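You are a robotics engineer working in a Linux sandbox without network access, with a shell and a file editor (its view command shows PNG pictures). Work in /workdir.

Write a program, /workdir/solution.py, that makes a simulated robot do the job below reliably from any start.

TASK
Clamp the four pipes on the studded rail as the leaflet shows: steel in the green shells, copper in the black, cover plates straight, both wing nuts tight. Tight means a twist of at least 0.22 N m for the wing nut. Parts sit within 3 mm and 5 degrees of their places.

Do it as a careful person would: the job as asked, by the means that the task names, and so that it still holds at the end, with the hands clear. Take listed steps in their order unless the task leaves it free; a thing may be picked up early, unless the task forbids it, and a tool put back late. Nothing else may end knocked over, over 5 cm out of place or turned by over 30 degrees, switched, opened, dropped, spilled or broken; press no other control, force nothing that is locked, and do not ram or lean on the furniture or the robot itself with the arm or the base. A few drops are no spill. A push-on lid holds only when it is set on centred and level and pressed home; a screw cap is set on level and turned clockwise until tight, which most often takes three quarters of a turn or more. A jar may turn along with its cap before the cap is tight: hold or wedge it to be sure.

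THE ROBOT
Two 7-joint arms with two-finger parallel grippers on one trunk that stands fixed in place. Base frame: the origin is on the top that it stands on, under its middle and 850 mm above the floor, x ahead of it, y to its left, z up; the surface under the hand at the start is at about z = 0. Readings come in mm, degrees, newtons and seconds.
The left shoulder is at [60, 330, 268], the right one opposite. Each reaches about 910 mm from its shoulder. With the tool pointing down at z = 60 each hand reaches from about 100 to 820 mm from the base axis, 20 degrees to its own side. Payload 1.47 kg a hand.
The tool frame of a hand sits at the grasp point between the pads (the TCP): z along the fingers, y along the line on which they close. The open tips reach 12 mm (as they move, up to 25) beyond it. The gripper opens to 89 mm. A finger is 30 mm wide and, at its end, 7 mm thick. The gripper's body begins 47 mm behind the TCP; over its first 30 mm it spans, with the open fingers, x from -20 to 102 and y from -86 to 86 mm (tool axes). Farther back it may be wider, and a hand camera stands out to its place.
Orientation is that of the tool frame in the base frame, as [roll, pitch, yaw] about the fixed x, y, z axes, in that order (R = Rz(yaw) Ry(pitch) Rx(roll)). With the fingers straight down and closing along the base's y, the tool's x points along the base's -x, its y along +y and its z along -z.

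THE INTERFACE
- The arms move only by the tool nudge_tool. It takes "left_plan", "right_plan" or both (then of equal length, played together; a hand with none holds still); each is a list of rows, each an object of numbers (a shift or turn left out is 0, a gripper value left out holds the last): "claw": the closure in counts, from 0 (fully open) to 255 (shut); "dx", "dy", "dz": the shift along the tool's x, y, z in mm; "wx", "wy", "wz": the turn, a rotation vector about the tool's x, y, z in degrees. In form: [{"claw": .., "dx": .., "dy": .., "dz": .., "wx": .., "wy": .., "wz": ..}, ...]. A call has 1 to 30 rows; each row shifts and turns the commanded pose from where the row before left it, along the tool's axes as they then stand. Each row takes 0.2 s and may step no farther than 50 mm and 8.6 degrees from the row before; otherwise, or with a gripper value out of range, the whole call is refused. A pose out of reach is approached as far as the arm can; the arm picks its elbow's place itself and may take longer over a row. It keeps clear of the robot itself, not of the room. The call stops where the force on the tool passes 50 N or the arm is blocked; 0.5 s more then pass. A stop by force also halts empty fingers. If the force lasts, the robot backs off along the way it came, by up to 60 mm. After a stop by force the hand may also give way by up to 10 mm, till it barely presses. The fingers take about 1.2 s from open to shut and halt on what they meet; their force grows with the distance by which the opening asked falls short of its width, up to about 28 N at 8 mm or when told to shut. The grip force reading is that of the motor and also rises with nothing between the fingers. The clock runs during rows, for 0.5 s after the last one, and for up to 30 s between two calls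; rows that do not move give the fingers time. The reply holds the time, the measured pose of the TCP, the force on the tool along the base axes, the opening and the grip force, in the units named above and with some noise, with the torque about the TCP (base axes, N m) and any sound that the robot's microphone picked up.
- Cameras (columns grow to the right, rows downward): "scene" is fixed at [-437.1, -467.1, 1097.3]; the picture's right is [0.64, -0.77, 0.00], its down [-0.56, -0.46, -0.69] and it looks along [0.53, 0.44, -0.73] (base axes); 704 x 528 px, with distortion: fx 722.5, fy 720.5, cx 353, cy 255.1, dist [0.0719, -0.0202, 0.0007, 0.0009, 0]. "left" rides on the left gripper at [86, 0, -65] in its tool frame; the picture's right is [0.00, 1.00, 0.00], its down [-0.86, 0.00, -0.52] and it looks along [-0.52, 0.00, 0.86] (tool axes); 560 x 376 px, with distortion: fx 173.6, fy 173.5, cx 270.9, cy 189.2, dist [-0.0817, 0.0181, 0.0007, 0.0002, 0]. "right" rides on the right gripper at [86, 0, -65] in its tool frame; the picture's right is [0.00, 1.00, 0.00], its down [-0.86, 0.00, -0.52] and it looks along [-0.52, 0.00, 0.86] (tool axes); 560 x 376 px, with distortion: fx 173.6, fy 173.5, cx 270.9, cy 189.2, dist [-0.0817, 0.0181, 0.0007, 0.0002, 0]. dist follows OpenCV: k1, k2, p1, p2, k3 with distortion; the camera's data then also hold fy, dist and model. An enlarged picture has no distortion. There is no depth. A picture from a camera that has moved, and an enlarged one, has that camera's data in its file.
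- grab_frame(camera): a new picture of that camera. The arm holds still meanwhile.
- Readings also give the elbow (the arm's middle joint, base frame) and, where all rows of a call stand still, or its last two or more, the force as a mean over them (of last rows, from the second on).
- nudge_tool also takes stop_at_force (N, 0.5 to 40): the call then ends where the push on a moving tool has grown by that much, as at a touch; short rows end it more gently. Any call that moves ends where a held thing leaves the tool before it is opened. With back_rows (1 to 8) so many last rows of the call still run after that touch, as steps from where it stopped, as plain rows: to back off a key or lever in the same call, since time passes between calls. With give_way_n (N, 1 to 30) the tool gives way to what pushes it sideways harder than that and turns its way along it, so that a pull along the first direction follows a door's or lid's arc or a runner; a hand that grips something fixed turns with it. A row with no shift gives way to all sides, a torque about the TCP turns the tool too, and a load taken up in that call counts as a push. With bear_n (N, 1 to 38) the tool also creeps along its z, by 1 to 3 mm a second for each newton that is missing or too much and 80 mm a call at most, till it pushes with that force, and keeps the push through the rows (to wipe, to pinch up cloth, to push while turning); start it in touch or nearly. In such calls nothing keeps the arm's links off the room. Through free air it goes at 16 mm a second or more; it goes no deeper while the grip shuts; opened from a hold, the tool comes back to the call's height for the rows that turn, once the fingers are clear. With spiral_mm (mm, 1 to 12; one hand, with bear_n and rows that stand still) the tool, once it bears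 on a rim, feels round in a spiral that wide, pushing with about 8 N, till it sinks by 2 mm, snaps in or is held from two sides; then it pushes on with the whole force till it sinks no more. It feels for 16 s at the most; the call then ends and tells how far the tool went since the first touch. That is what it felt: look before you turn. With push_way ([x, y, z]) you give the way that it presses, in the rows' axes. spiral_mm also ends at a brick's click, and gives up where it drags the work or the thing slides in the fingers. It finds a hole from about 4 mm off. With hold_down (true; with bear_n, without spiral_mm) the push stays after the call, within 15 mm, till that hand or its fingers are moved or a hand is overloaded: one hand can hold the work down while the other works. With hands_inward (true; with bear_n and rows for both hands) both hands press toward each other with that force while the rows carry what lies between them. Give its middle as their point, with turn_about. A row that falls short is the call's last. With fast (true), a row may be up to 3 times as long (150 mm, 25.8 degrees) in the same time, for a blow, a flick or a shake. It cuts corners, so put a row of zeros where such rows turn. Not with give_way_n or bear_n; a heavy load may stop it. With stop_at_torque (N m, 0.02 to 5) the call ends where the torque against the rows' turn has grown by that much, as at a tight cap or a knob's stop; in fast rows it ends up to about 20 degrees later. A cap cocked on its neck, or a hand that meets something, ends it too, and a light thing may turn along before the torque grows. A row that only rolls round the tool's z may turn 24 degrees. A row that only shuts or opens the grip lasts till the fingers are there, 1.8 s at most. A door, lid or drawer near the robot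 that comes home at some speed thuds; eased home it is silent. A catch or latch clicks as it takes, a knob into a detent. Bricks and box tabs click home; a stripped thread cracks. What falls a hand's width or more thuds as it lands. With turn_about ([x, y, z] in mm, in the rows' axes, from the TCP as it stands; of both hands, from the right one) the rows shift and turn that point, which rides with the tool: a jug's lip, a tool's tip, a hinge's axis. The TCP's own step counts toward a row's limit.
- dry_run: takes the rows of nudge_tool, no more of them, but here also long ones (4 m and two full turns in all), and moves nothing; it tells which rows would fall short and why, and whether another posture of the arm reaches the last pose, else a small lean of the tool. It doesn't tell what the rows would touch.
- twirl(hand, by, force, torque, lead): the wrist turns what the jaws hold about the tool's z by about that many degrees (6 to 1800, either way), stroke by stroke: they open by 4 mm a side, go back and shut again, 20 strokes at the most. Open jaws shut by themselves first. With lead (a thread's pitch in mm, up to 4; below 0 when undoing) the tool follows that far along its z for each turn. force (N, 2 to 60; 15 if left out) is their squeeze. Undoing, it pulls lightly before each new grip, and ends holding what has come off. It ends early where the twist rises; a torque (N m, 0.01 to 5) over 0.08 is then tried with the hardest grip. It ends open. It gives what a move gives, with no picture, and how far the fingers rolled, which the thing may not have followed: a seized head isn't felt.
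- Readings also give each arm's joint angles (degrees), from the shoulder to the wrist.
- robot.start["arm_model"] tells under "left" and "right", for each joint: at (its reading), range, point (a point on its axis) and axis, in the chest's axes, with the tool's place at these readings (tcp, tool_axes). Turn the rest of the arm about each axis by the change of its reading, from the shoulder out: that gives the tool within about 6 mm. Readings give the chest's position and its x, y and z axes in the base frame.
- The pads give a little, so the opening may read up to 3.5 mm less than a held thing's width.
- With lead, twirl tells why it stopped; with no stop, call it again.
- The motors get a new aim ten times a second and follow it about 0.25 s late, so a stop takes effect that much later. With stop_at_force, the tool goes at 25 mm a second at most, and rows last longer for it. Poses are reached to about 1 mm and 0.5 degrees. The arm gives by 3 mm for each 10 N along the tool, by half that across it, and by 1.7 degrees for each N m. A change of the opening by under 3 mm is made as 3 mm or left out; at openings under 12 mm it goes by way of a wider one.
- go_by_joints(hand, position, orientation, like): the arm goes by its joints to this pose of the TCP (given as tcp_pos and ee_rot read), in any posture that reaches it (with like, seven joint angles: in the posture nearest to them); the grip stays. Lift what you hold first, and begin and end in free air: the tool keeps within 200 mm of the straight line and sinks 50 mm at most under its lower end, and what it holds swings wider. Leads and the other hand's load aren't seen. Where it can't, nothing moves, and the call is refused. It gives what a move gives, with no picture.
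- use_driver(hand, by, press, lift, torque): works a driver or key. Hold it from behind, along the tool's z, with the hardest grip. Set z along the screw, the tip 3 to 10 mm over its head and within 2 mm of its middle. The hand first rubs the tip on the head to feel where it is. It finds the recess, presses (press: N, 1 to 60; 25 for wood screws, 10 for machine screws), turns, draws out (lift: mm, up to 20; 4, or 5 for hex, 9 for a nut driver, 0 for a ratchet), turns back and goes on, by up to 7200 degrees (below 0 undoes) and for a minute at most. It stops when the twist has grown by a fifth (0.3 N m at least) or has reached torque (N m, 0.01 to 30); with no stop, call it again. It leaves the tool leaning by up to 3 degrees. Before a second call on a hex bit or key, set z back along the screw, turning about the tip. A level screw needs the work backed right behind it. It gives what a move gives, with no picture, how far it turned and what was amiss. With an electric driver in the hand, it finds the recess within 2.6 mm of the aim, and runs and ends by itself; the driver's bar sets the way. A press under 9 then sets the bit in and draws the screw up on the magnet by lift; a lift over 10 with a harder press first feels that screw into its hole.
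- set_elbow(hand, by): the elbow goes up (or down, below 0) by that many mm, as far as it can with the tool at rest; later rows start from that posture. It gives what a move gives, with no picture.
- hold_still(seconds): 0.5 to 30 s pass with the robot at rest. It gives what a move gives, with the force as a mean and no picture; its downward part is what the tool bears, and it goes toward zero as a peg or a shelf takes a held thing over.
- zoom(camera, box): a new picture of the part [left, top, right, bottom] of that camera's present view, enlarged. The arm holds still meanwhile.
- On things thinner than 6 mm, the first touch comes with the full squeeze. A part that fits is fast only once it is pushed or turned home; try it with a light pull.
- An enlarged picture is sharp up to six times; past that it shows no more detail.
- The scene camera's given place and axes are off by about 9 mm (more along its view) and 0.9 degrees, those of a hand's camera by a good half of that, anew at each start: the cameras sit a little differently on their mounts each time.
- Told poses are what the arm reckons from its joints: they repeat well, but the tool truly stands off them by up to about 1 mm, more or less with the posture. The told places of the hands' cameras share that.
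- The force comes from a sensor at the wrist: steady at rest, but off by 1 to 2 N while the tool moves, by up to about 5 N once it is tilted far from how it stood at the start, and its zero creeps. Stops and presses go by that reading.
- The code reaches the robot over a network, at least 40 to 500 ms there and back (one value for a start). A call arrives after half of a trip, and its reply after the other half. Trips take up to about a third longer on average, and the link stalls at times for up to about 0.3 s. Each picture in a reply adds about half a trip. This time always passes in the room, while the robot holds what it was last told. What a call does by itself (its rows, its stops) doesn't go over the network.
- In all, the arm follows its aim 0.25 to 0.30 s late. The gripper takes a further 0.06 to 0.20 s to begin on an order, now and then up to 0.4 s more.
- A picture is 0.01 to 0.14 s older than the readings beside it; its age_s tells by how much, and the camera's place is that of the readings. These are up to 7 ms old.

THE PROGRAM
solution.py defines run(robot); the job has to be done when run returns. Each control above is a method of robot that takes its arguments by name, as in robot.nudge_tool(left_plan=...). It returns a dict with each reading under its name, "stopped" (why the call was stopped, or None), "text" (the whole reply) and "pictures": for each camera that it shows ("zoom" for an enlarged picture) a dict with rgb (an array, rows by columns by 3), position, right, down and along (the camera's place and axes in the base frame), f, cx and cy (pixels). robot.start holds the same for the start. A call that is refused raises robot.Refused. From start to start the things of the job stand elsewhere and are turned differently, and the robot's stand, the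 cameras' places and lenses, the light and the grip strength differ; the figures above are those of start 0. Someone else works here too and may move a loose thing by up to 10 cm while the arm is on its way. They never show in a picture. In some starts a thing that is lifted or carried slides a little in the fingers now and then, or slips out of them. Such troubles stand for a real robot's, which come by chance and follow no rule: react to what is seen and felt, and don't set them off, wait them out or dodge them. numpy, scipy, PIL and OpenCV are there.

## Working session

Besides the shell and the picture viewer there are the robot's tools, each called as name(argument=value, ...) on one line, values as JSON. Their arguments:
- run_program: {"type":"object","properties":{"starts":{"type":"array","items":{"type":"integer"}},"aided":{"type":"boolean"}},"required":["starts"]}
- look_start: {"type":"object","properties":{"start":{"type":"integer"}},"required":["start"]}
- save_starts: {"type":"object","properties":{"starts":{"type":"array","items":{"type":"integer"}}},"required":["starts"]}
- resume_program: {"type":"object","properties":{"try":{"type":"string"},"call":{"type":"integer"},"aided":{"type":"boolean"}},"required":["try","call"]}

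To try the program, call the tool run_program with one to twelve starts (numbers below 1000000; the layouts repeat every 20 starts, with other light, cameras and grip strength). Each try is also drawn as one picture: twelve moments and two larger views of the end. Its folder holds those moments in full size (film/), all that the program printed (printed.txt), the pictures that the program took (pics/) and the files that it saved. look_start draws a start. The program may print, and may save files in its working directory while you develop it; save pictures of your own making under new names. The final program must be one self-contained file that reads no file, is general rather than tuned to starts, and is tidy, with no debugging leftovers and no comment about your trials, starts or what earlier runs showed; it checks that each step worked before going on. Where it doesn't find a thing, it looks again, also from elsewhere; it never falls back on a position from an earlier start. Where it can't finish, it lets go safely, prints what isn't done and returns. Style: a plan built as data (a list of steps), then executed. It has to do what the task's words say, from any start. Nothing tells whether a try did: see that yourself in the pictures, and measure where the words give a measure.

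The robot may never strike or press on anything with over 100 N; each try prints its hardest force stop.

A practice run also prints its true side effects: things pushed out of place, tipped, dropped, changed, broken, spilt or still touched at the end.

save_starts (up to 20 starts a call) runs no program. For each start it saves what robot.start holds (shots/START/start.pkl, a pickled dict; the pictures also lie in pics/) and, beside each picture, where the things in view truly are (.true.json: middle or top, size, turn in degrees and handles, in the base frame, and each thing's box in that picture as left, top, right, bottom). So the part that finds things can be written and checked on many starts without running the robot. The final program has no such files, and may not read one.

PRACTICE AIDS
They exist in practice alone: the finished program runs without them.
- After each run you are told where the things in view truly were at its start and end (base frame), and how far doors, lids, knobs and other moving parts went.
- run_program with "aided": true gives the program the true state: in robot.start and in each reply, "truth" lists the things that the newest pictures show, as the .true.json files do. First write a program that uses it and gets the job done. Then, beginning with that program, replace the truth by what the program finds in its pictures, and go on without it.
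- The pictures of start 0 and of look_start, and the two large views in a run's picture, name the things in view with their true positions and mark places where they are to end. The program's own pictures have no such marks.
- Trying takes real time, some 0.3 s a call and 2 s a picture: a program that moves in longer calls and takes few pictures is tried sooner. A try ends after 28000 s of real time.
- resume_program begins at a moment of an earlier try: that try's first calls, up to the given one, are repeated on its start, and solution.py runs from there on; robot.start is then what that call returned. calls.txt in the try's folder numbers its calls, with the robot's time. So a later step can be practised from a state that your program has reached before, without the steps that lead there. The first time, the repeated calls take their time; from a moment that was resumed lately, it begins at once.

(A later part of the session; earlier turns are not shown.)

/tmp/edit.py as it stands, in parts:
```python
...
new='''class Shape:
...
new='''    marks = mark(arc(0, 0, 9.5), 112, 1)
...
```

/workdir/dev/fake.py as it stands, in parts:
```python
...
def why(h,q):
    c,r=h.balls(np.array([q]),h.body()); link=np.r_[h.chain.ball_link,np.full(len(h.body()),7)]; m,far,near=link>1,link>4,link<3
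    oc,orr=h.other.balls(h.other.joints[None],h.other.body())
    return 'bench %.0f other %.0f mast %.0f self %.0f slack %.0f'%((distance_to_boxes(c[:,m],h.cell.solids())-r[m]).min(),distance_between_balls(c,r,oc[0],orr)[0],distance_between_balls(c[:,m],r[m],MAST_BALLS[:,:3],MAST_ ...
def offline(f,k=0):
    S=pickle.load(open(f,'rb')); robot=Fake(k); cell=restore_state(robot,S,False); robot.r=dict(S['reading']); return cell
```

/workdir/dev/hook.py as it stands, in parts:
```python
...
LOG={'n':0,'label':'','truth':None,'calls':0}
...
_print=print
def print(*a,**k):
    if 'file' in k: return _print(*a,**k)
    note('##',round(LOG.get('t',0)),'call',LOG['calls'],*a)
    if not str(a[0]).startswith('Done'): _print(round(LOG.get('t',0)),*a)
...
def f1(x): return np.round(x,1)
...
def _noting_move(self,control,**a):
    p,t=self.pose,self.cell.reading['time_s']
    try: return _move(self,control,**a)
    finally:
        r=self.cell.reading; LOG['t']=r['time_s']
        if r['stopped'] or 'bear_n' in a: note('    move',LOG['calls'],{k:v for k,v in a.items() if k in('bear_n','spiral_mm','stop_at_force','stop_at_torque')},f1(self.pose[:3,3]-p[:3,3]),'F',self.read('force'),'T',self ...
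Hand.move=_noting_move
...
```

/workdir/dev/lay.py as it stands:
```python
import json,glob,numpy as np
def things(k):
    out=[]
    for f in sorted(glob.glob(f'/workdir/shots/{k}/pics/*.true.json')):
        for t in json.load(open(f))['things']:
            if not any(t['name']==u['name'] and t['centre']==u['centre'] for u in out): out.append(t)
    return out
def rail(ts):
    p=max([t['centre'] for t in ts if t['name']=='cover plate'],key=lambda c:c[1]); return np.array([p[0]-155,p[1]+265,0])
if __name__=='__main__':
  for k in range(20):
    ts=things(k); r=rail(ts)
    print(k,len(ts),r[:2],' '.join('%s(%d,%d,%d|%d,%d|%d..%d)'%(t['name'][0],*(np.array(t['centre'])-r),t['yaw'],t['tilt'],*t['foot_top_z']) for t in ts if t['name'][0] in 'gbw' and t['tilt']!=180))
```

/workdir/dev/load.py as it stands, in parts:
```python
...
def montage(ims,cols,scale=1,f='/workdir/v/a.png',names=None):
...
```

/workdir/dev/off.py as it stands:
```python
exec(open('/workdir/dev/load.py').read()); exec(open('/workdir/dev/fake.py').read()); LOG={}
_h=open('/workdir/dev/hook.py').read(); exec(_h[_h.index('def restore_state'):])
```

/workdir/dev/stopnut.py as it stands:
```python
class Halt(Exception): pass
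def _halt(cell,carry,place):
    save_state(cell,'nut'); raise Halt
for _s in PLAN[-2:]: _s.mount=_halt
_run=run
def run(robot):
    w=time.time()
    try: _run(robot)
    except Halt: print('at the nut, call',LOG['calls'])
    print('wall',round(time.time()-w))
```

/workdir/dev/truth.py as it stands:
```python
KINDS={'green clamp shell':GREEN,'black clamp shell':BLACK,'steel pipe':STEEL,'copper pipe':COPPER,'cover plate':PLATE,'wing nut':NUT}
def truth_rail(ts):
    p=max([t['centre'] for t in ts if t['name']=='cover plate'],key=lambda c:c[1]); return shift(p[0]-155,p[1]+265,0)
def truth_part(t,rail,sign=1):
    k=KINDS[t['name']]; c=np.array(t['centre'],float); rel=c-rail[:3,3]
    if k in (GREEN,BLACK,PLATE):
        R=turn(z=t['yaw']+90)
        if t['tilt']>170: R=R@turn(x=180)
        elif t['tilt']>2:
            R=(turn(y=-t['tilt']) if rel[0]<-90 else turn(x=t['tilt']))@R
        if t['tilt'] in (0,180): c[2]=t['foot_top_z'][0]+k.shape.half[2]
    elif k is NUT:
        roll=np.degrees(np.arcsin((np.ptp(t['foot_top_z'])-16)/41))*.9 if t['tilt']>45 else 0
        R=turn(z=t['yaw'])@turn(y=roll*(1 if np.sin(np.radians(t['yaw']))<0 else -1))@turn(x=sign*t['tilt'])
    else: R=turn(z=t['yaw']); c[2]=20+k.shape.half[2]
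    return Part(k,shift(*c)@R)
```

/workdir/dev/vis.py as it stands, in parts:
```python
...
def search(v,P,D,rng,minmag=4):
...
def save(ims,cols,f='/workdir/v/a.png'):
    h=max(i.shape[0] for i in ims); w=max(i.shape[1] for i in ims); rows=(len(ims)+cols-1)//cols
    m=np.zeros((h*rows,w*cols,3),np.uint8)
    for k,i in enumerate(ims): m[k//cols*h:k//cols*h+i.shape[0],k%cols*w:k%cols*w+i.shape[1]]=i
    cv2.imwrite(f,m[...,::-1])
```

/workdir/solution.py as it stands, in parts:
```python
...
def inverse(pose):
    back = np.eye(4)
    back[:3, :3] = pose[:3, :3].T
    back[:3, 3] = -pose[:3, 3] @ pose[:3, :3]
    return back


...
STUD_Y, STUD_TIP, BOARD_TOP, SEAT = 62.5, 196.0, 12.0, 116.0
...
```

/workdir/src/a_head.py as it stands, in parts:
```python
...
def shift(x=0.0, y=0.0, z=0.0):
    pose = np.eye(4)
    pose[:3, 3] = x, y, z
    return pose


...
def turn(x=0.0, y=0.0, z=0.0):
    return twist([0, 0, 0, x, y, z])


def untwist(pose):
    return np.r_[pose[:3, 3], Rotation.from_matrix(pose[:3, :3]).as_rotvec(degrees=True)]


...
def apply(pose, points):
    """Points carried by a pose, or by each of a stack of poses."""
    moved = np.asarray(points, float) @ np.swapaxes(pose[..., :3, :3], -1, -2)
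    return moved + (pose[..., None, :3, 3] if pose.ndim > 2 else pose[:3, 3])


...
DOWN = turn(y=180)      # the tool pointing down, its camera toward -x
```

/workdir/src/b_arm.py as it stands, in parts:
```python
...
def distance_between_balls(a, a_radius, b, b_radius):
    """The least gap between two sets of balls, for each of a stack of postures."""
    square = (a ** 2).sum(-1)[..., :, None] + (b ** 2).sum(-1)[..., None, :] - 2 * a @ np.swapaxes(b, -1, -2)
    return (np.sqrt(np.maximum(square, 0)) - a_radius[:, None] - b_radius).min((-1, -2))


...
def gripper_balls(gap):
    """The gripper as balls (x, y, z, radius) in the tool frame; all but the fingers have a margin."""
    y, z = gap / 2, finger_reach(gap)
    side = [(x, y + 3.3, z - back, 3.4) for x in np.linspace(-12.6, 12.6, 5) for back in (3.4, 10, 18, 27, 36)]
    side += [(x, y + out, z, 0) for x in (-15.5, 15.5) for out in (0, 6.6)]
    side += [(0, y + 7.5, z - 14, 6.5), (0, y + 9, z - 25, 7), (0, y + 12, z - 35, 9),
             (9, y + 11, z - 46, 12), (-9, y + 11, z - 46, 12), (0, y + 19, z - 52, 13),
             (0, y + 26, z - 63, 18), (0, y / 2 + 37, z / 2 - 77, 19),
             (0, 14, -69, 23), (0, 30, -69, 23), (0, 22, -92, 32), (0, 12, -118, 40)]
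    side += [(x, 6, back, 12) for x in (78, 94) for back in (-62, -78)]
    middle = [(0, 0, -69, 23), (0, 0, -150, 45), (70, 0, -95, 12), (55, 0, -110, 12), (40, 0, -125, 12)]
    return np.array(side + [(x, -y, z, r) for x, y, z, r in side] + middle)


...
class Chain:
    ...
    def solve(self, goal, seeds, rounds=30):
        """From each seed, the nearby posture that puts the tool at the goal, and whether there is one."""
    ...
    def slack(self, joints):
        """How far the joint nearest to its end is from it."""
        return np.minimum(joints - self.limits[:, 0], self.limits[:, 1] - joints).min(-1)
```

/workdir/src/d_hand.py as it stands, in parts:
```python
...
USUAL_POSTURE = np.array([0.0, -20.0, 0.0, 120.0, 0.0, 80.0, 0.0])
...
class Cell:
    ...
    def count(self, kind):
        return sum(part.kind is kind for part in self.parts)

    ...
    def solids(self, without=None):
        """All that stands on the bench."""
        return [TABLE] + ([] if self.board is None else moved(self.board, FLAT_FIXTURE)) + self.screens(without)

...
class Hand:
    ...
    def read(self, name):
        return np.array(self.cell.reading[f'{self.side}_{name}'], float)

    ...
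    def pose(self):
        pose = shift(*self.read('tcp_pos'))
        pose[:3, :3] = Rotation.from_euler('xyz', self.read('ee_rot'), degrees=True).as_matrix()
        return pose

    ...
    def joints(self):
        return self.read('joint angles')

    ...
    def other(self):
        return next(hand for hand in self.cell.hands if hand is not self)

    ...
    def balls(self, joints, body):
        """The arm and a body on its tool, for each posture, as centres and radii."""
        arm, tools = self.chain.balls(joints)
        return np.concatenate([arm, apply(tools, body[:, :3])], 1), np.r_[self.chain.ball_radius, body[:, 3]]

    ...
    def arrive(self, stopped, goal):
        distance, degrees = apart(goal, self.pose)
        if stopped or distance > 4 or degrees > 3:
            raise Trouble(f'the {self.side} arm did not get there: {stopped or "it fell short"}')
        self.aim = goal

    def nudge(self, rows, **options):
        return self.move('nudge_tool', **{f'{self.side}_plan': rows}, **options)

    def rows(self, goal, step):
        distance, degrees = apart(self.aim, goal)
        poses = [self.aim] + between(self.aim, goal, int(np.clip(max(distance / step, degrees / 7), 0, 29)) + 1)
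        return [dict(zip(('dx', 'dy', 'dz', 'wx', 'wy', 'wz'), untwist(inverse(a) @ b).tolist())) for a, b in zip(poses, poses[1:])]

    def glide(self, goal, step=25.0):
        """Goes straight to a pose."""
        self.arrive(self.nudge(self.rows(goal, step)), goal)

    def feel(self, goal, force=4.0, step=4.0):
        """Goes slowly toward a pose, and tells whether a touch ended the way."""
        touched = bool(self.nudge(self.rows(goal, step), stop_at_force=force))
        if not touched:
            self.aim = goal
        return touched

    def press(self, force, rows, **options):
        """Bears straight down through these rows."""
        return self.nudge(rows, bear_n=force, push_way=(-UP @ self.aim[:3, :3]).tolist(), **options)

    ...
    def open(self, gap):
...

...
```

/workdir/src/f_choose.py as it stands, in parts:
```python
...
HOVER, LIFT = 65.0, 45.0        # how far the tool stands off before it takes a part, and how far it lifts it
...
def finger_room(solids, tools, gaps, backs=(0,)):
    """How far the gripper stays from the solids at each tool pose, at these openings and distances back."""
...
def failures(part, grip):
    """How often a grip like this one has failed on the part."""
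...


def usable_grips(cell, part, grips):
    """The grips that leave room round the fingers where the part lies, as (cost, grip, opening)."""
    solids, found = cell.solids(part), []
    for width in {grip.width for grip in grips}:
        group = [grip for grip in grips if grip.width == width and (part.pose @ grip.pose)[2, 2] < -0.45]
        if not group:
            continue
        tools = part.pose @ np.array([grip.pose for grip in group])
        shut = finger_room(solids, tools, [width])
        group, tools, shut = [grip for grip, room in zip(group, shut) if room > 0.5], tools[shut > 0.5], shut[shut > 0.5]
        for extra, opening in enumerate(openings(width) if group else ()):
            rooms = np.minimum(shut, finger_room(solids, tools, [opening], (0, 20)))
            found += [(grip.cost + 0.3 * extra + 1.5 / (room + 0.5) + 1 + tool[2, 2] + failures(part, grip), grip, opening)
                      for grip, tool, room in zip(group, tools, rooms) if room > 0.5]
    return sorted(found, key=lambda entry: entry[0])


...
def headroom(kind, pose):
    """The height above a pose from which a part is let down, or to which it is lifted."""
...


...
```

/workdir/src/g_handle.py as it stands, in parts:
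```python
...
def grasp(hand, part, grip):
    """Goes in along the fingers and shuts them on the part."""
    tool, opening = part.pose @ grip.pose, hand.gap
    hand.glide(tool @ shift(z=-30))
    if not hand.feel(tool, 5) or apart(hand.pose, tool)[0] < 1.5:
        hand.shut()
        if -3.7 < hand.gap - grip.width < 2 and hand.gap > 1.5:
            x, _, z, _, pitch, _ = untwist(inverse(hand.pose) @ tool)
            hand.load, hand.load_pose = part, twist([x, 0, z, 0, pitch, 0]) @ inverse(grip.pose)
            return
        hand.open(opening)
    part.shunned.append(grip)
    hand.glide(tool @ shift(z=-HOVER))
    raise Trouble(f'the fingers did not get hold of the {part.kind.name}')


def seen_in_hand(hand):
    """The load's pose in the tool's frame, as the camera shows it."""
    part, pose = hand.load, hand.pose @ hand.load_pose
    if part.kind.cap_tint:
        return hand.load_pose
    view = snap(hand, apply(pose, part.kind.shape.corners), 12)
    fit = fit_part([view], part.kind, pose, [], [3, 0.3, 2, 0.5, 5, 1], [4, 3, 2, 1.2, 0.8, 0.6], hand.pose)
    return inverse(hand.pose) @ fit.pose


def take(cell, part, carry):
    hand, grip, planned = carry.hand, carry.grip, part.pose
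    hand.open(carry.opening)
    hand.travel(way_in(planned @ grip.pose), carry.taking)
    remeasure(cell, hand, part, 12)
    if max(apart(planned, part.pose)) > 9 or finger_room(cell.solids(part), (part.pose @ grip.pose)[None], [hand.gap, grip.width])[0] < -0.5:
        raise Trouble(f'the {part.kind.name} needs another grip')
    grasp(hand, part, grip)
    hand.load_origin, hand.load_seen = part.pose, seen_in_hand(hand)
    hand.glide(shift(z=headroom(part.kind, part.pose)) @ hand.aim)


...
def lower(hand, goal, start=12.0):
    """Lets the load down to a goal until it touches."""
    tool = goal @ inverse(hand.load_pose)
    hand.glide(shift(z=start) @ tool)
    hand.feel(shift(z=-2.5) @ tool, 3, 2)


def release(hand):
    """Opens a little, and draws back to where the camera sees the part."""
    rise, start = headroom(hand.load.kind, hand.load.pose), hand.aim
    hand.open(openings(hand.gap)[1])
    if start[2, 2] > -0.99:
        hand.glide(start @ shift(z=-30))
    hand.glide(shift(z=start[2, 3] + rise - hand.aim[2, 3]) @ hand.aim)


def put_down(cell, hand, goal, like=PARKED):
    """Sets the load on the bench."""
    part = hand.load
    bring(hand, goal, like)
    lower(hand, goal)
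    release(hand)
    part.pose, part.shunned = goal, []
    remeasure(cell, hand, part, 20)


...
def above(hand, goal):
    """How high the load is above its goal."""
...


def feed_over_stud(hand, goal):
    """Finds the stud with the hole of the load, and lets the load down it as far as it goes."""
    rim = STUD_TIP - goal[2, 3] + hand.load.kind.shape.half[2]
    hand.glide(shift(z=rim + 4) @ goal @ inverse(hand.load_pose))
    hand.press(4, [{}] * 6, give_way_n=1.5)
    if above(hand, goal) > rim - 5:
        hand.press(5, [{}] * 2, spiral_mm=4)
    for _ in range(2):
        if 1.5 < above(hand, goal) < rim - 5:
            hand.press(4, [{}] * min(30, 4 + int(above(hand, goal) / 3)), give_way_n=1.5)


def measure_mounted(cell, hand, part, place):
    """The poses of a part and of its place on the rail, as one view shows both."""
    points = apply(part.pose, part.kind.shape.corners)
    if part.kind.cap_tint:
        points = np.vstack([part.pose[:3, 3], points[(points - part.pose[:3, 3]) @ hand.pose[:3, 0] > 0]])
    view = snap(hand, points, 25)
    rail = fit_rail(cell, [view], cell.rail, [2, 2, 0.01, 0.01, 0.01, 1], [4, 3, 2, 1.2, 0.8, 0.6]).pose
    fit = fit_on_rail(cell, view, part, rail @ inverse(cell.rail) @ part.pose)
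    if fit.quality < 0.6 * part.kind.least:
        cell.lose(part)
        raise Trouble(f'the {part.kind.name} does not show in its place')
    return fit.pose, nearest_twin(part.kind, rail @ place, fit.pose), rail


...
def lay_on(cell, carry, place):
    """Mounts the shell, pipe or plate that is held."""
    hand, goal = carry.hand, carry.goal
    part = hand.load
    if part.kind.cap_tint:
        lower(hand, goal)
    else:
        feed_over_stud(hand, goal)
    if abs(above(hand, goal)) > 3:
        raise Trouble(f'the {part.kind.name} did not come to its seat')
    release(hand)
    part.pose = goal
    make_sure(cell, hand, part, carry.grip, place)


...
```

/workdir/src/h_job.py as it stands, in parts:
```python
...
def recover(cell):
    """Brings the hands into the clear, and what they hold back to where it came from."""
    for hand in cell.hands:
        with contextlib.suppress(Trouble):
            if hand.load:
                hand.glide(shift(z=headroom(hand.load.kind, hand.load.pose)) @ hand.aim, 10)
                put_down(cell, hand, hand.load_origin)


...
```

resume_program(try="018_start45", call=43, aided=true)

```text
start 45: the program ran to its end; ended at 79 s after 14 calls; force stops 0; side effects: none; picture: runs/021_start45/film.png
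truly, at the start (base frame, mm): green clamp shell middle [175.0, 171.0, 20.0], turned -112.0 degrees; green clamp shell middle [240.0, -150.0, 21.0], turned -90.0 degrees; green clamp shell middle [240.0, -220.0, 21.0], turned -90.0 degrees; green clamp shell middle [240.0, -290.0, 21.0], turned -90.0 degrees; steel pipe middle [340.0, 345.0, 32.0], turned 0.0 degrees; steel pipe middle [340.0, 401.0, 32.0], turned 0.0 degrees; black clamp shell middle [200.0, 17.0, 19.0], turned -13.0 degrees; black clamp shell middle [312.0, -63.0, 19.0], turned -159.0 degrees; black clamp shell middle [341.0, -220.0, 19.0], turned -90.0 degrees; black clamp shell middle [341.0, -290.0, 19.0], turned -90.0 degrees; copper pipe middle [340.0, 454.0, 29.0], turned 0.0 degrees; copper pipe middle [340.0, 504.0, 29.0], turned 0.0 degrees; cover plate middle [440.0, -165.0, 24.0], turned -90.0 degrees; cover plate middle [440.0, -230.0, 24.0], turned -90.0 degrees; wing nut middle [471.0, -289.0, 20.0], turned -175.0 degrees; wing nut middle [530.0, -139.0, 20.0], turned -33.0 degrees
truly, at the end (base frame, mm): green clamp shell middle [175.0, 171.0, 20.0], turned -112.0 degrees; green clamp shell middle [240.0, -150.0, 21.0], turned -90.0 degrees; green clamp shell middle [240.0, -220.0, 21.0], turned -90.0 degrees; green clamp shell middle [240.0, -290.0, 21.0], turned -90.0 degrees; steel pipe middle [340.0, 345.0, 32.0], turned 0.0 degrees; steel pipe middle [340.0, 401.0, 32.0], turned 0.0 degrees; black clamp shell middle [200.0, 17.0, 19.0], turned -13.0 degrees; black clamp shell middle [312.0, -63.0, 19.0], turned -159.0 degrees; black clamp shell middle [341.0, -220.0, 19.0], turned -90.0 degrees; black clamp shell middle [341.0, -290.0, 19.0], turned -90.0 degrees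; copper pipe middle [340.0, 454.0, 29.0], turned 0.0 degrees; copper pipe middle [340.0, 504.0, 29.0], turned 0.0 degrees; cover plate middle [440.0, -230.0, 24.0], turned -90.0 degrees; wing nut middle [471.0, -289.0, 20.0], turned -175.0 degrees; studded rail middle [285.0, 100.0, 104.0], turned -90.0 degrees; leaflet middle [474.0, 100.0, 205.0], turned -90.0 degrees
```

```bash
cd /workdir && cat > dev/tmp.py <<'E'
exec(open('/workdir/dev/load.py').read())
ims=[]
for f in sorted(glob.glob('runs/021_start45/pose*.pkl')):
    p,T,gap,q=pickle.load(open(f,'rb')); k=1.25
    im=cv2.resize(p['rgb'],None,fx=k,fy=k,interpolation=cv2.INTER_CUBIC); im=np.clip(255*(im/255.)**0.6,0,255).astype(np.uint8)
    def px(X):
        d=X-np.array(p['position']); z=d@p['along']; return np.array([p['cx']+p['f']*(d@p['right'])/z,p['cy']+p['f']*(d@p['down'])/z])*k,p['f']/z*k
    for b in gripper_balls(gap):
        if b[3]>8:
            c,s=px(apply(T,b[:3])); cv2.circle(im,tuple(c.round().astype(int)),int(b[3]*s),(255,0,255),1)
    for z in (0,25,-50,-100,-150,-200): c,s=px(apply(T,(0,0,z))); cv2.circle(im,tuple(c.round().astype(int)),2,(0,255,0),-1)
    ims.append(im); print(f,s,im.shape)
montage([i[20:-20,120:-120] for i in ims[:4]],2)
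E
python3 dev/tmp.py
```

```text
runs/021_start45/pose-90.pkl 2.5787062659143665 (656, 880, 3)
runs/021_start45/pose0.pkl 2.5778114160746513 (656, 880, 3)
runs/021_start45/pose180.pkl 2.57489752809553 (656, 880, 3)
runs/021_start45/pose45.pkl 2.576547114102075 (656, 880, 3)
runs/021_start45/pose90.pkl 2.577088788452244 (656, 880, 3)
```

View /workdir/v/a.png

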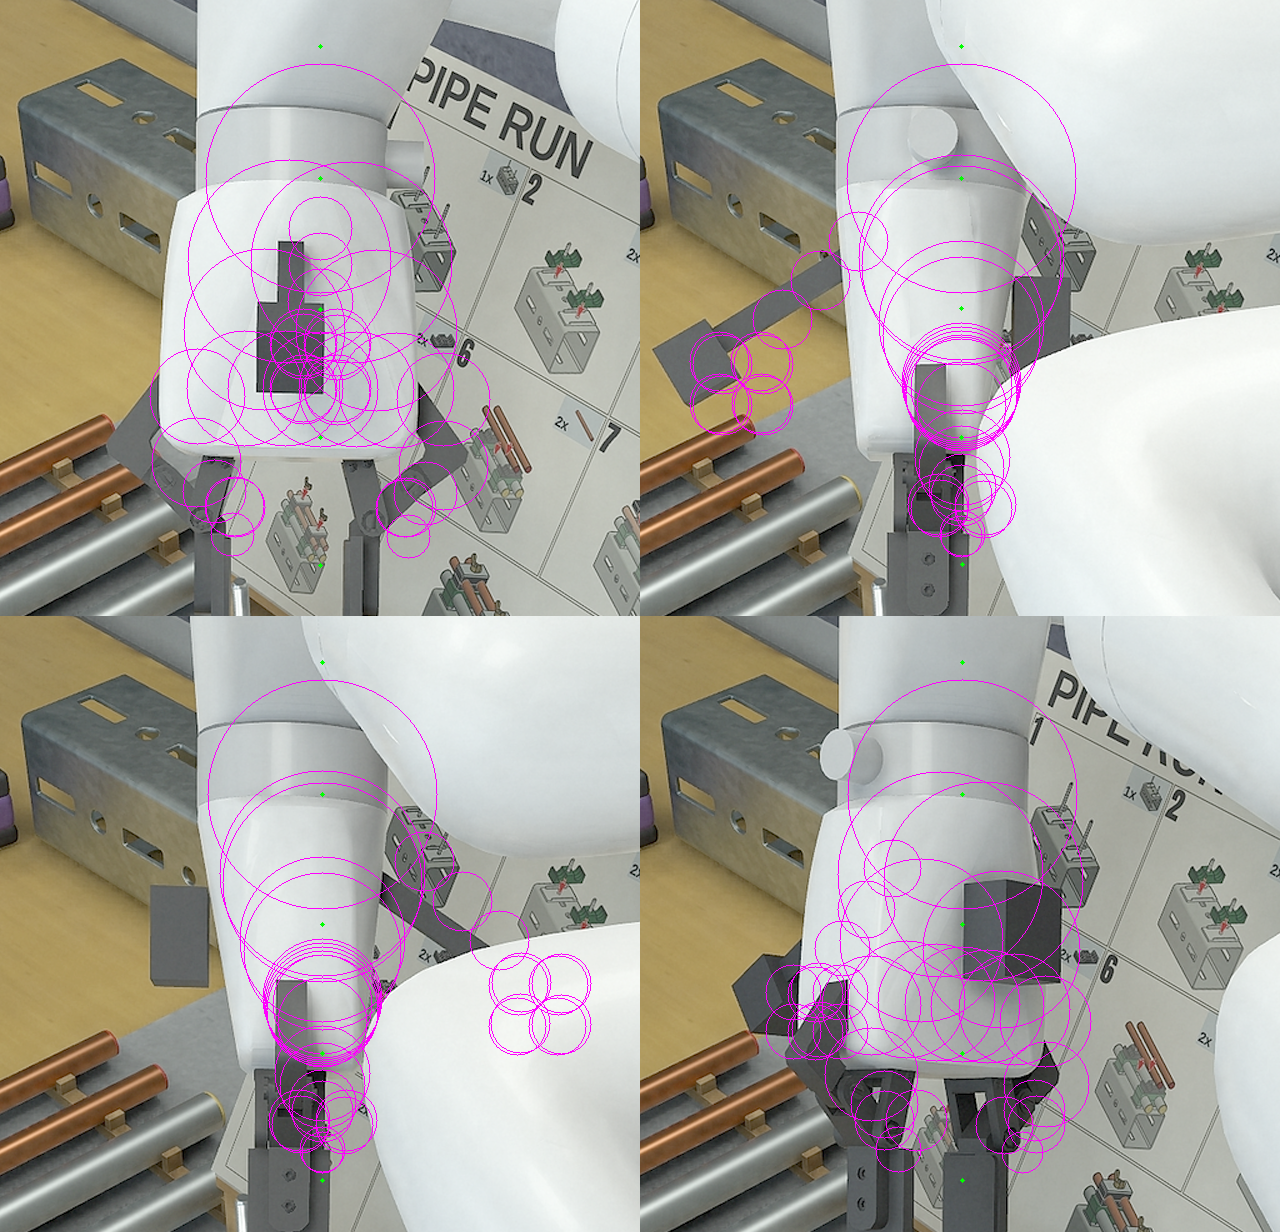

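```bash
cd /workdir && cat > dev/tmp.py <<'E'
exec(open('/workdir/dev/off.py').read())
for run,s,v,i in (('018_start54','s066_choose','v036',0),('018_start48','s073_choose','v044',1),('018_start52','s239_choose','v064',0)):
    cell=offline(f'runs/{run}/{s}.pkl'); h=cell.hands[i]
    d=pickle.load(open(glob.glob(f'runs/{run}/{v}*')[0],'rb'))
    print(run,'before',d['joints'][i].round(),d['tool'][:3,3].round(),why(h,d['joints'][i]))
    print(run,'after ',h.joints.round(),h.pose[:3,3].round(),untwist(h.pose)[3:].round(),why(h,h.joints),'other',h.other.joints.round(),h.read('force'))
E
python3 dev/tmp.py; tail -12 runs/018_start52/log.txt | cut -c1-220
python3 - <<'E'
from PIL import Image
import glob
a=[Image.open(sorted(glob.glob(f'/workdir/runs/{r}/film/*'))[k]) for r,k in (('018_start54',9),('018_start48',2))]
print(sorted(glob.glob('/workdir/runs/018_start54/film/*')),sorted(glob.glob('/workdir/runs/018_start48/film/*'))[:4])
w,h=a[0].size; m=Image.new('RGB',(2*w,h)); m.paste(a[0],(0,0)); m.paste(a[1],(w,0)); m.save('/workdir/v/a.png')
E
```

```text
018_start54 before [74. 44.  2. 51. -2. 85. 75.] [235. 312. 242.] bench 28 other 100 mast 176 self 255 slack 24
018_start54 after  [73. 44.  3. 52. -2. 84. 75.] [235. 312. 239.] [180.   0.   0.] bench 25 other 99 mast 176 self 255 slack 25 other [ 52. -34. -49.  98. -25. 104.  -2.] [ 0.1 -0.2 -0.1]
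018_start48 before [  77.  -90.  -34.  155.  -36.  111. -117.] [235. 312. 245.] bench 30 other 484 mast 226 self 25 slack 24
018_start48 after  [   5.  -68.    2.  173.    1.   75. -175.] [233. 312. 165.] [ -0. 180.   0.] bench 8 other 417 mast 165 self 18 slack -6 other [ 52. -34. -49.  98. -25. 104.  -2.] [-0.1  0.1  0.1]
018_start52 before [  6. -21.  48. 167.  32.  31.  25.] [ 246. -134.   48.] bench 3 other 386 mast 174 self 43 slack 12
018_start52 after  [ -1. -40.  54. 164.  42.  51.  16.] [ 246. -134.   93.] [-180.    1.    0.] bench 24 other 386 mast 160 self 38 slack 15 other [ 52. -34. -49.  98. -25. 104.  -2.] [ 0.   0.3 -0.1]
  identify ['v072_remeasure-r-green'] [ -39. -183.   21.] -> [ -37.9 -182.7   21. ] yaw -0.7 up [ 0. -0.  1.] q 0.77 err [-0.  0. -0.] (yaw -91.0 tilt 0)
 take 239 green shell [ -37.9 -182.7   21. ] right FINAL w 30.0 o 46 at [0.  0.  2.1] lean 0 -> 0 goal [  0.2  62.5 125. ] tip 0
  identify ['v073_remeasure-r-green'] [ -38. -183.   21.] -> [ -37.9 -182.8   21. ] yaw -0.8 up [ 0. -0.  1.] q 0.75 err [ 0.1 -0.  -0. ] (yaw -91.0 tilt 0)
  gap 29.9 force [-0.2  0.5  0.3] [0.3 0.  0.3 0.  0.  0. ]
  in hand 74 [ 0.1 -0.3  0. ] [-0.4  0.   0.2] gap 29.9 err [ 0.1  0.4 -0. ] (yaw -91.0 tilt 0)
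  in hand 75 [ 0.2 -0.5  0. ] [-0.6  0.   0.4] gap 29.9 err [ 0.5 -0.9 -0.3] (yaw -90.0 tilt 0)
    move 252 {'bear_n': 4} [-0.4 -0.8 -8.7] F [ 0.   0.1 -0.3] T [-0.06 -0.03  0.01] 1.8s 
    move 253 {'bear_n': 5, 'spiral_mm': 4} [ -2.   -2.1 -75.4] F [ 6.7 -2.9  5.5] T [-0.09 -0.03  0.19] 24.2s 
  release at [ -1.6  59.9 124.7] [ 6.7 -2.9  5.5]
## 422 call 255 green shell, grooves up, on the left stud: the right arm did not get there: it fell short
## 422 call 255 Stopped: every attempt failed. Not done: green shell, grooves up, on the left stud; green shell, grooves up, on the right stud; far steel pipe; near steel pipe; green shell, grooves down, on the left stud
## 426 call 257 wall 683
['/workdir/runs/018_start54/film/00_0s.png', '/workdir/runs/018_start54/film/01_12s.png', '/workdir/runs/018_start54/film/02_25s.png', '/workdir/runs/018_start54/film/03_36s.png', '/workdir/runs/018_start54/film/04_47s.png', '/workdir/runs/018_start54/film/05_64s.png', '/workdir/runs/018_start54/film/06_69s.png', '/workdir/runs/018_start54/film/07_81s.png', '/workdir/runs/018_start54/film/08_96s.png', '/workdir/runs/018_start54/film/09_107s.png', '/workdir/runs/018_start54/film/10_120s.png', '/workdir/runs/018_start54/film/11_127s.png'] ['/workdir/runs/018_start48/film/00_0s.png', '/workdir/runs/018_start48/film/01_26s.png', '/workdir/runs/018_start48/film/02_49s.png', '/workdir/runs/018_start48/film/03_70s.png']
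```

View /workdir/v/a.png

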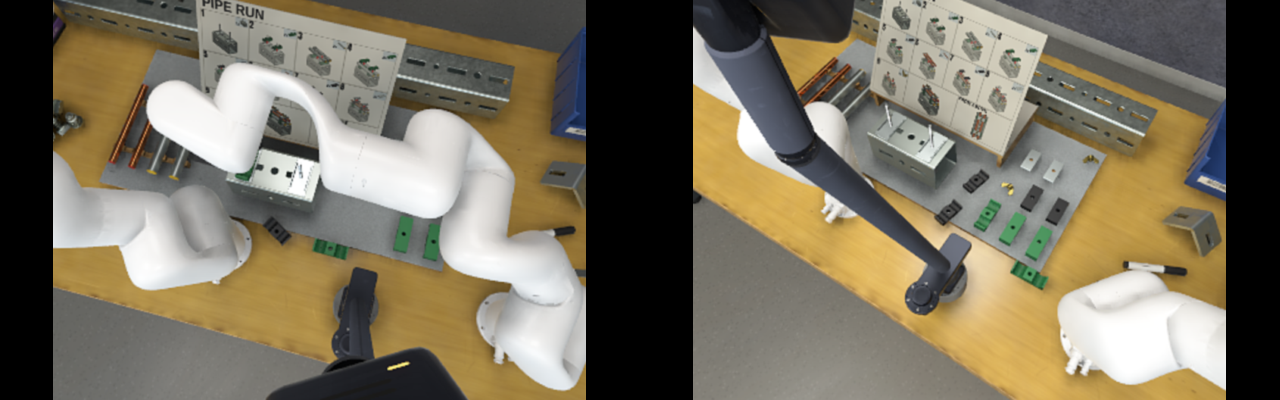

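```bash
cd /workdir && python3 dev/lay.py | cut -c1-260; cat > dev/tmp.py <<'E'
exec(open('/workdir/dev/off.py').read())
cell=offline('runs/018_start48/s114_choose.pkl'); h=cell.hands[1]
def selfd(h,Q,body):
    c,r=h.balls(Q,body); link=np.r_[h.chain.ball_link,np.full(len(body),7)]; far,near=link>4,link<3
    return distance_between_balls(c[:,far],r[far],c[:,near],r[near])
for x in (24,-24):
  for off in (0,-30):
    for lean in (0,15,30):
      for yaw in (90,-90):
        T=cell.rail@shift(x,off,134-5.8)@turn(x=lean)@turn(z=yaw)@DOWN@shift(z=-25)
        Q,ok=h.chain.solve(T,USUAL_POSTURE+50*np.random.default_rng(1).normal(0,1,(300,7))); Q=Q[ok&(h.chain.slack(Q)>5)&(Q[:,5]>0)]
        if not len(Q): continue
        s=selfd(h,Q,gripper_balls(25)); i=np.argmin(np.abs(Q[:,2])+np.abs(Q[:,4])); j=s.argmax()
        print(x,off,lean,yaw,'plain',Q[i].round(),'%.0f'%s[i],' best',Q[j].round(),'%.0f'%s[j])
E
python3 dev/tmp.py
```

```text
0 16 [235. 250.] g(22,-168,21|23,0|12..30) g(-129,-205,9|-2,0|0..18) b(-117,-75,16|-87,15|0..32) b(56,-250,19|-90,0|12..27) w(268,-322,20|8,90|12..28) w(192,-435,10|98,87|-6..26)
1 16 [235. 150.] g(-118,20,18|-42,14|0..36) g(-45,-250,21|-90,0|12..30) b(56,-180,19|-90,0|12..27) b(77,-245,19|-17,0|12..27) w(250,-286,20|23,90|12..28) w(133,-436,9|-138,80|-8..26)
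2 16 [235. 250.] g(-126,-28,17|-91,11|0..34) g(9,-160,21|-63,0|12..30) b(-121,-186,15|-92,14|0..31) b(-92,-130,19|-93,0|12..27) w(230,-435,10|100,86|-6..26) w(253,-301,20|3,90|6..34)
3 16 [235. 150.] g(-114,26,19|-118,14|0..38) g(-114,-253,19|110,14|0..38) b(56,-180,19|-90,0|12..27) b(251,-268,19|-13,0|12..27) w(169,-438,9|146,83|-7..25) w(261,-415,20|60,90|12..28)
4 16 [235. 150.] g(-129,-143,9|-1,0|0..18) g(-31,-208,21|-153,0|12..30) b(57,-158,19|-168,0|12..27) b(56,-250,19|-90,0|12..27) w(259,-421,20|-20,90|12..28) w(153,-380,20|17,90|12..28)
5 16 [285. 100.] g(-110,71,20|-112,15|0..40) g(-45,-250,21|-90,0|12..30) b(-85,-83,19|-13,0|12..27) b(27,-163,19|-159,0|12..27) w(186,-389,20|-175,90|12..28) w(245,-239,20|-33,90|12..28)
6 16 [285. 200.] g(-115,37,19|108,13|0..38) g(-27,-198,21|173,0|12..30) b(56,-180,19|-90,0|12..27) b(138,-433,17|-55,19|0..34) w(256,-416,20|-61,90|6..34) w(267,-356,20|152,90|6..34)
7 16 [285.  50.] g(-116,-154,18|-47,14|0..37) g(-45,-250,21|-90,0|12..30) b(261,-295,19|19,0|12..27) b(-114,-10,17|-77,16|0..34) w(33,-264,20|49,90|12..28) w(219,-226,20|178,90|12..28)
8 16 [235. 250.] g(-122,-407,9|-179,0|0..18) g(-45,-250,21|-90,0|12..30) b(25,-175,19|77,0|12..27) b(-89,-164,19|-103,0|12..27) w(240,-396,20|-61,90|12..28) w(50,-256,20|-115,90|12..28)
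9 16 [285. 100.] g(-118,-98,15|0,29|0..30) g(-84,-225,21|-70,0|12..30) b(34,-163,19|-36,0|12..27) b(237,-239,19|58,0|12..27) w(33,-245,20|18,90|6..34) w(280,-332,20|88,90|6..34)
10 16 [285. 150.] g(-57,-216,21|-14,0|12..30) g(-102,-110,21|30,0|12..30) b(-128,32,7|-177,0|0..15) b(121,-406,19|180,0|12..27) w(-23,-439,8|47,90|-6..22) w(260,-354,20|143,90|12..28)
11 16 [235. 150.] g(-89,-173,21|143,0|12..30) g(-100,-73,21|8,0|12..30) b(56,-180,19|-90,0|12..27) b(148,-420,19|16,0|12..27) w(245,-284,20|-141,90|12..28) w(-120,-301,8|-56,90|0..16)
12 16 [285.  50.] g(-45,-180,21|-90,0|12..30) g(-128,-280,9|177,0|0..18) b(-49,-246,19|-87,0|12..27) b(220,-437,16|-176,15|0..32) w(262,-286,20|-99,90|12..28) w(269,-368,20|116,90|12..28)
13 16 [285. 100.] g(-7,-132,21|85,0|12..30) g(-45,-250,21|-90,0|12..30) b(56,-180,19|-90,0|12..27) b(265,-254,19|11,0|12..27) w(256,-394,20|-117,90|12..28) w(186,-445,7|44,119|-5..19)
14 16 [235. 250.] g(-33,-214,21|-31,0|12..30) g(-121,-164,9|180,0|0..18) b(56,-180,19|-90,0|12..27) b(-113,-31,17|148,19|0..34) w(247,-313,20|-14,90|6..34) w(48,-254,20|144,90|6..34)
15 16 [285. 100.] g(245,-290,21|-155,0|12..30) g(-45,-250,21|-90,0|12..30) b(-111,-95,18|-111,17|0..36) b(21,-149,19|110,0|12..27) w(198,-436,10|-92,89|-6..25) w(241,-377,20|148,90|12..28)
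16 16 [235. 150.] g(35,-163,21|-40,0|12..30) g(-45,-250,21|-90,0|12..30) b(80,-35,19|-1,0|12..27) b(242,-376,19|-37,0|12..27) w(63,-432,9|-166,79|-8..27) w(282,-241,20|-117,90|12..28)
17 16 [285. 150.] g(-58,-143,21|76,0|12..30) g(-122,-73,18|-88,12|0..35) b(264,-415,19|103,0|12..27) b(59,-198,19|-102,0|12..27) w(89,-434,9|-174,82|-7..26) w(50,-155,20|179,90|12..28)
18 16 [285. 100.] g(53,-160,21|-139,0|12..30) g(-45,-250,21|-90,0|12..30) b(-96,38,19|-26,0|12..27) b(240,-434,17|171,16|0..34) w(248,-248,20|18,90|12..28) w(125,-421,20|-127,90|12..28)
19 16 [235. 150.] g(-103,-142,21|-102,0|12..30) g(-88,-238,21|59,0|12..30) b(-86,46,19|-14,0|12..27) b(256,-236,19|108,0|12..27) w(38,-251,20|52,90|12..28) w(275,-307,20|82,90|12..28)
24 0 0 90 plain [ 22. -53.  -0. 170.  -0.  63. -68.] 83  best [  96. -101.  -55.  163.  -59.  111.   -9.] 100
24 0 0 -90 plain [ 22. -53.   1. 170.   1.  63. 112.] 82  best [ 85. -87. -53. 164. -53.  96. 163.] 96
24 0 15 90 plain [ 35. -42.   0. 164. -13.  67. -48.] 97  best [120. -99. -57. 155. -60. 126.   9.] 116
24 0 15 -90 plain [ 35. -42.   0. 164. -13.  67. 132.] 97  best [ 128. -110.  -55.  154.  -61.  138. -164.] 109
24 0 30 90 plain [ 46. -28.   0. 157. -21.  74. -34.] 113  best [ 142. -105.  -62.  146.  -58.  146.   29.] 128
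24 0 30 -90 plain [ 46. -28.   0. 157. -21.  74. 146.] 113  best [ 132.  -86.  -64.  149.  -57.  128. -163.] 128
24 -30 0 90 plain [ 29. -49.   0. 168.   0.  60. -61.] 87  best [ 112. -109.  -55.  160.  -63.  120.    3.] 107
24 -30 0 -90 plain [ 29. -48.  -0. 168.  -0.  60. 119.] 87  best [ 74. -63. -43. 165. -39.  74. 153.] 94
24 -30 15 90 plain [ 41. -36.   0. 161. -12.  66. -43.] 104  best [124. -91. -59. 153. -60. 119.  11.] 122
24 -30 15 -90 plain [ 41. -36.   0. 161. -12.  66. 137.] 104  best [ 135. -108.  -56.  151.  -63.  136. -160.] 116
24 -30 30 90 plain [ 50. -22.   0. 153. -19.  74. -31.] 122  best [140. -87. -66. 144. -58. 130.  22.] 141
24 -30 30 -90 plain [ 50. -22.  -0. 153. -20.  74. 149.] 122  best [ 138.  110. -110.  147.   52.  111.   70.] 135
-24 0 0 90 plain [  0. -76.  28. 174.  27.  81. -87.] 45  best [ 56. -76. -28. 174. -27.  81. -36.] 66
-24 0 0 -90 plain [ -0. -76.  28. 174.  27.  81.  93.] 45  best [ 57. -76. -28. 174. -27.  81. 144.] 66
-24 0 15 90 plain [ 44. -53.   0. 169. -11.  75. -42.] 81  best [-165.   60. -151.  169.   12.   75.  -65.] 81
-24 0 15 -90 plain [ 44. -53.  -0. 169. -11.  75. 138.] 80  best [ 42. -53.   2. 169. -10.  75. 137.] 80
-24 0 30 90 plain [ 54. -35.   0. 162. -17.  79. -29.] 92  best [ 157.   97. -111.  158.   42.  102.  -98.] 92
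-24 0 30 -90 plain [ 51. -35.   3. 162. -16.  79. 150.] 86  best [ 51. -35.   3. 162. -16.  79. 150.] 86
-24 -30 0 90 plain [ 37. -63.  -0. 174.  -0.  69. -53.] 72  best [ 89. -86. -46. 169. -46.  94.  -8.] 84
-24 -30 0 -90 plain [ 38. -63.  -1. 174.  -1.  69. 128.] 73  best [ 72. -73. -34. 171. -33.  80. 157.] 80
-24 -30 15 90 plain [ 49. -46.   0. 166. -10.  72. -37.] 93  best [124. -91. -56. 158. -53. 118.  18.] 102
-24 -30 15 -90 plain [ 49. -46.   0. 166. -10.  72. 143.] 87  best [ 61. -47. -11. 165. -17.  74. 151.] 87
-24 -30 30 90 plain [ 58. -29.  -0. 157. -16.  78. -25.] 112  best [ 161.   84. -111.  154.   39.   95.  -87.] 114
-24 -30 30 -90 plain [ 58. -29.   0. 157. -16.  78. 155.] 97  best [ 70. -29. -12. 157. -20.  80. 160.] 97
```

```bash
cd /workdir && python3 - <<'E'
import re
def sub(f,a,b):
    s=open(f).read(); assert s.count(a)==1,(f,a,s.count(a)); open(f,'w').write(s.replace(a,b))
sub('src/b_arm.py',"""    side += [(x, 6, back, 12) for x in (78, 94) for back in (-62, -78)]
    middle = [(0, 0, -69, 23), (0, 0, -150, 45), (70, 0, -95, 12), (55, 0, -110, 12), (40, 0, -125, 12)]""",
"""    side += [(84, 6, -78, 14), (96, 6, -79, 15), (91, 6, -89, 14), (-44, 7, -89, 18), (-44, 7, -108, 18), (0, 42, -162, 14)]
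    middle = [(0, 0, -69, 23), (0, 0, -150, 45), (70, 0, -95, 12), (55, 0, -106, 12), (40, 0, -117, 12)]""")
sub('src/d_hand.py','''    def feel(self, goal,''','''    def approach(self, goal):
        """Goes straight to a pose that is near to things, ready to stop at a touch."""
        self.arrive(self.nudge(self.rows(goal, 5), stop_at_force=7), goal)

    def retreat(self, goal):
        """Goes straight toward a pose in free air, as far as the arm can."""
        self.nudge(self.rows(goal, 20))

    def feel(self, goal,''')
sub('src/g_handle.py',"hand.glide(tool @ shift(z=-30))","hand.approach(tool @ shift(z=-30))")
sub('src/g_handle.py',"""    part.shunned.append(grip)
    hand.glide(tool @ shift(z=-HOVER))""","""    hand.retreat(tool @ shift(z=-HOVER))""")
sub('src/g_handle.py',"    hand.glide(shift(z=headroom(part.kind, part.pose)) @ hand.aim)","    hand.retreat(shift(z=headroom(part.kind, part.pose)) @ hand.aim)")
sub('src/g_handle.py',"    hand.glide(shift(z=start) @ tool)","    hand.approach(shift(z=start) @ tool)")
sub('src/g_handle.py',"""        hand.glide(start @ shift(z=-30))
    hand.glide(shift(z=start[2, 3] + rise - hand.aim[2, 3]) @ hand.aim)""","""        hand.retreat(start @ shift(z=-30))
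    hand.retreat(shift(z=start[2, 3] + rise - hand.aim[2, 3]) @ hand.aim)""")
sub('src/g_handle.py',"    part.pose, part.shunned = goal, []\n","    part.pose = goal\n")
s=open('src/g_handle.py').read()
a=s.index('def feed_over_stud'); b=s.index('def measure_mounted')
s=s[:a]+'''def sink(hand, goal, distance):
    """Lets the load sink by about so far, or to its goal, giving way to whatever guides it."""
    hand.press(4, [{}] * min(30, 5 + int(min(distance, above(hand, goal)) / 1.5)), give_way_n=1.5)


def feed_over_stud(hand, goal):
    """Finds the stud with the hole of the load and lets the load down it; tells whether it had to search."""
    rim = STUD_TIP - goal[2, 3] + hand.load.kind.shape.half[2]
    hand.glide(shift(z=rim + 4) @ goal @ inverse(hand.load_pose))
    sink(hand, goal, 12)
    if on_rim := above(hand, goal) > rim - 4:
        hand.press(5, [{}] * 2, spiral_mm=4)
    for _ in range(3):
        if 2.5 < above(hand, goal) < rim - 4:
            sink(hand, goal, rim)
    return on_rim


'''+s[b:]
s=s.replace('''    if part.kind.cap_tint:
        lower(hand, goal)
    else:
        feed_over_stud(hand, goal)
    if abs(above(hand, goal)) > 3:
''','''    if part.kind.cap_tint:
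        hand.approach(shift(z=12) @ goal @ inverse(hand.load_pose))
        sink(hand, goal, 12)
    else:
        feed_over_stud(hand, goal)
    if not -3 < above(hand, goal) < 5:
''')
open('src/g_handle.py','w').write(s)
sub('src/f_choose.py',"+ failures(part, grip),","+ 1.5 * failures(part, grip),")
sub('src/h_job.py',"""                hand.glide(shift(z=headroom(hand.load.kind, hand.load.pose)) @ hand.aim, 10)
                put_down(cell, hand, hand.load_origin)
""","""                hand.retreat(shift(z=headroom(hand.load.kind, hand.load.pose)) @ hand.aim)
                put_down(cell, hand, hand.load_origin)
            elif finger_room(cell.solids(), hand.pose[None], [hand.gap])[0] < 10:
                hand.retreat(hand.aim @ shift(z=-LIFT))
""")
sub('src/h_job.py',"""            take(cell, part, carry)
            if not carry.final:
                put_down(cell, carry.hand, carry.goal, carry.setting)
""","""            part.shunned.append(carry.grip)
            take(cell, part, carry)
            if not carry.final:
                put_down(cell, carry.hand, carry.goal, carry.setting)
                part.shunned.clear()
""")
s=open('src/h_job.py').read()
for a,b in (('134.3','134.1'),('143.3','143.1'),('159.5','159.2'),('167.2','166.4'),('174.8','173.7'),('184.6','183.3'),('197.6','196.3')): s=s.replace(a,b)
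open('src/h_job.py','w').write(s)
sub('dev/hook.py',"        if r['stopped'] or 'bear_n' in a:","""        _print(LOG['calls'],round(r['time_s']),self.side[0],control[:5],*[k[:6] for k in a if k in('bear_n','spiral_mm','stop_at_force','stop_at_torque')],self.joints.round(),f1(self.pose[:3,3]),self.gap,self.read('force'),(r['stopped'] or '')[:150],file=open('moves.txt','a'))
        if r['stopped'] or 'bear_n' in a:""")
E
grep -n "Outline\b" src/g_handle.py | head -2; dev/mk.sh dev/hook.py dev/stopnut.py; python3 -c "import ast;ast.parse(open('/workdir/solution.py').read())"
```

```text
(no output)
```

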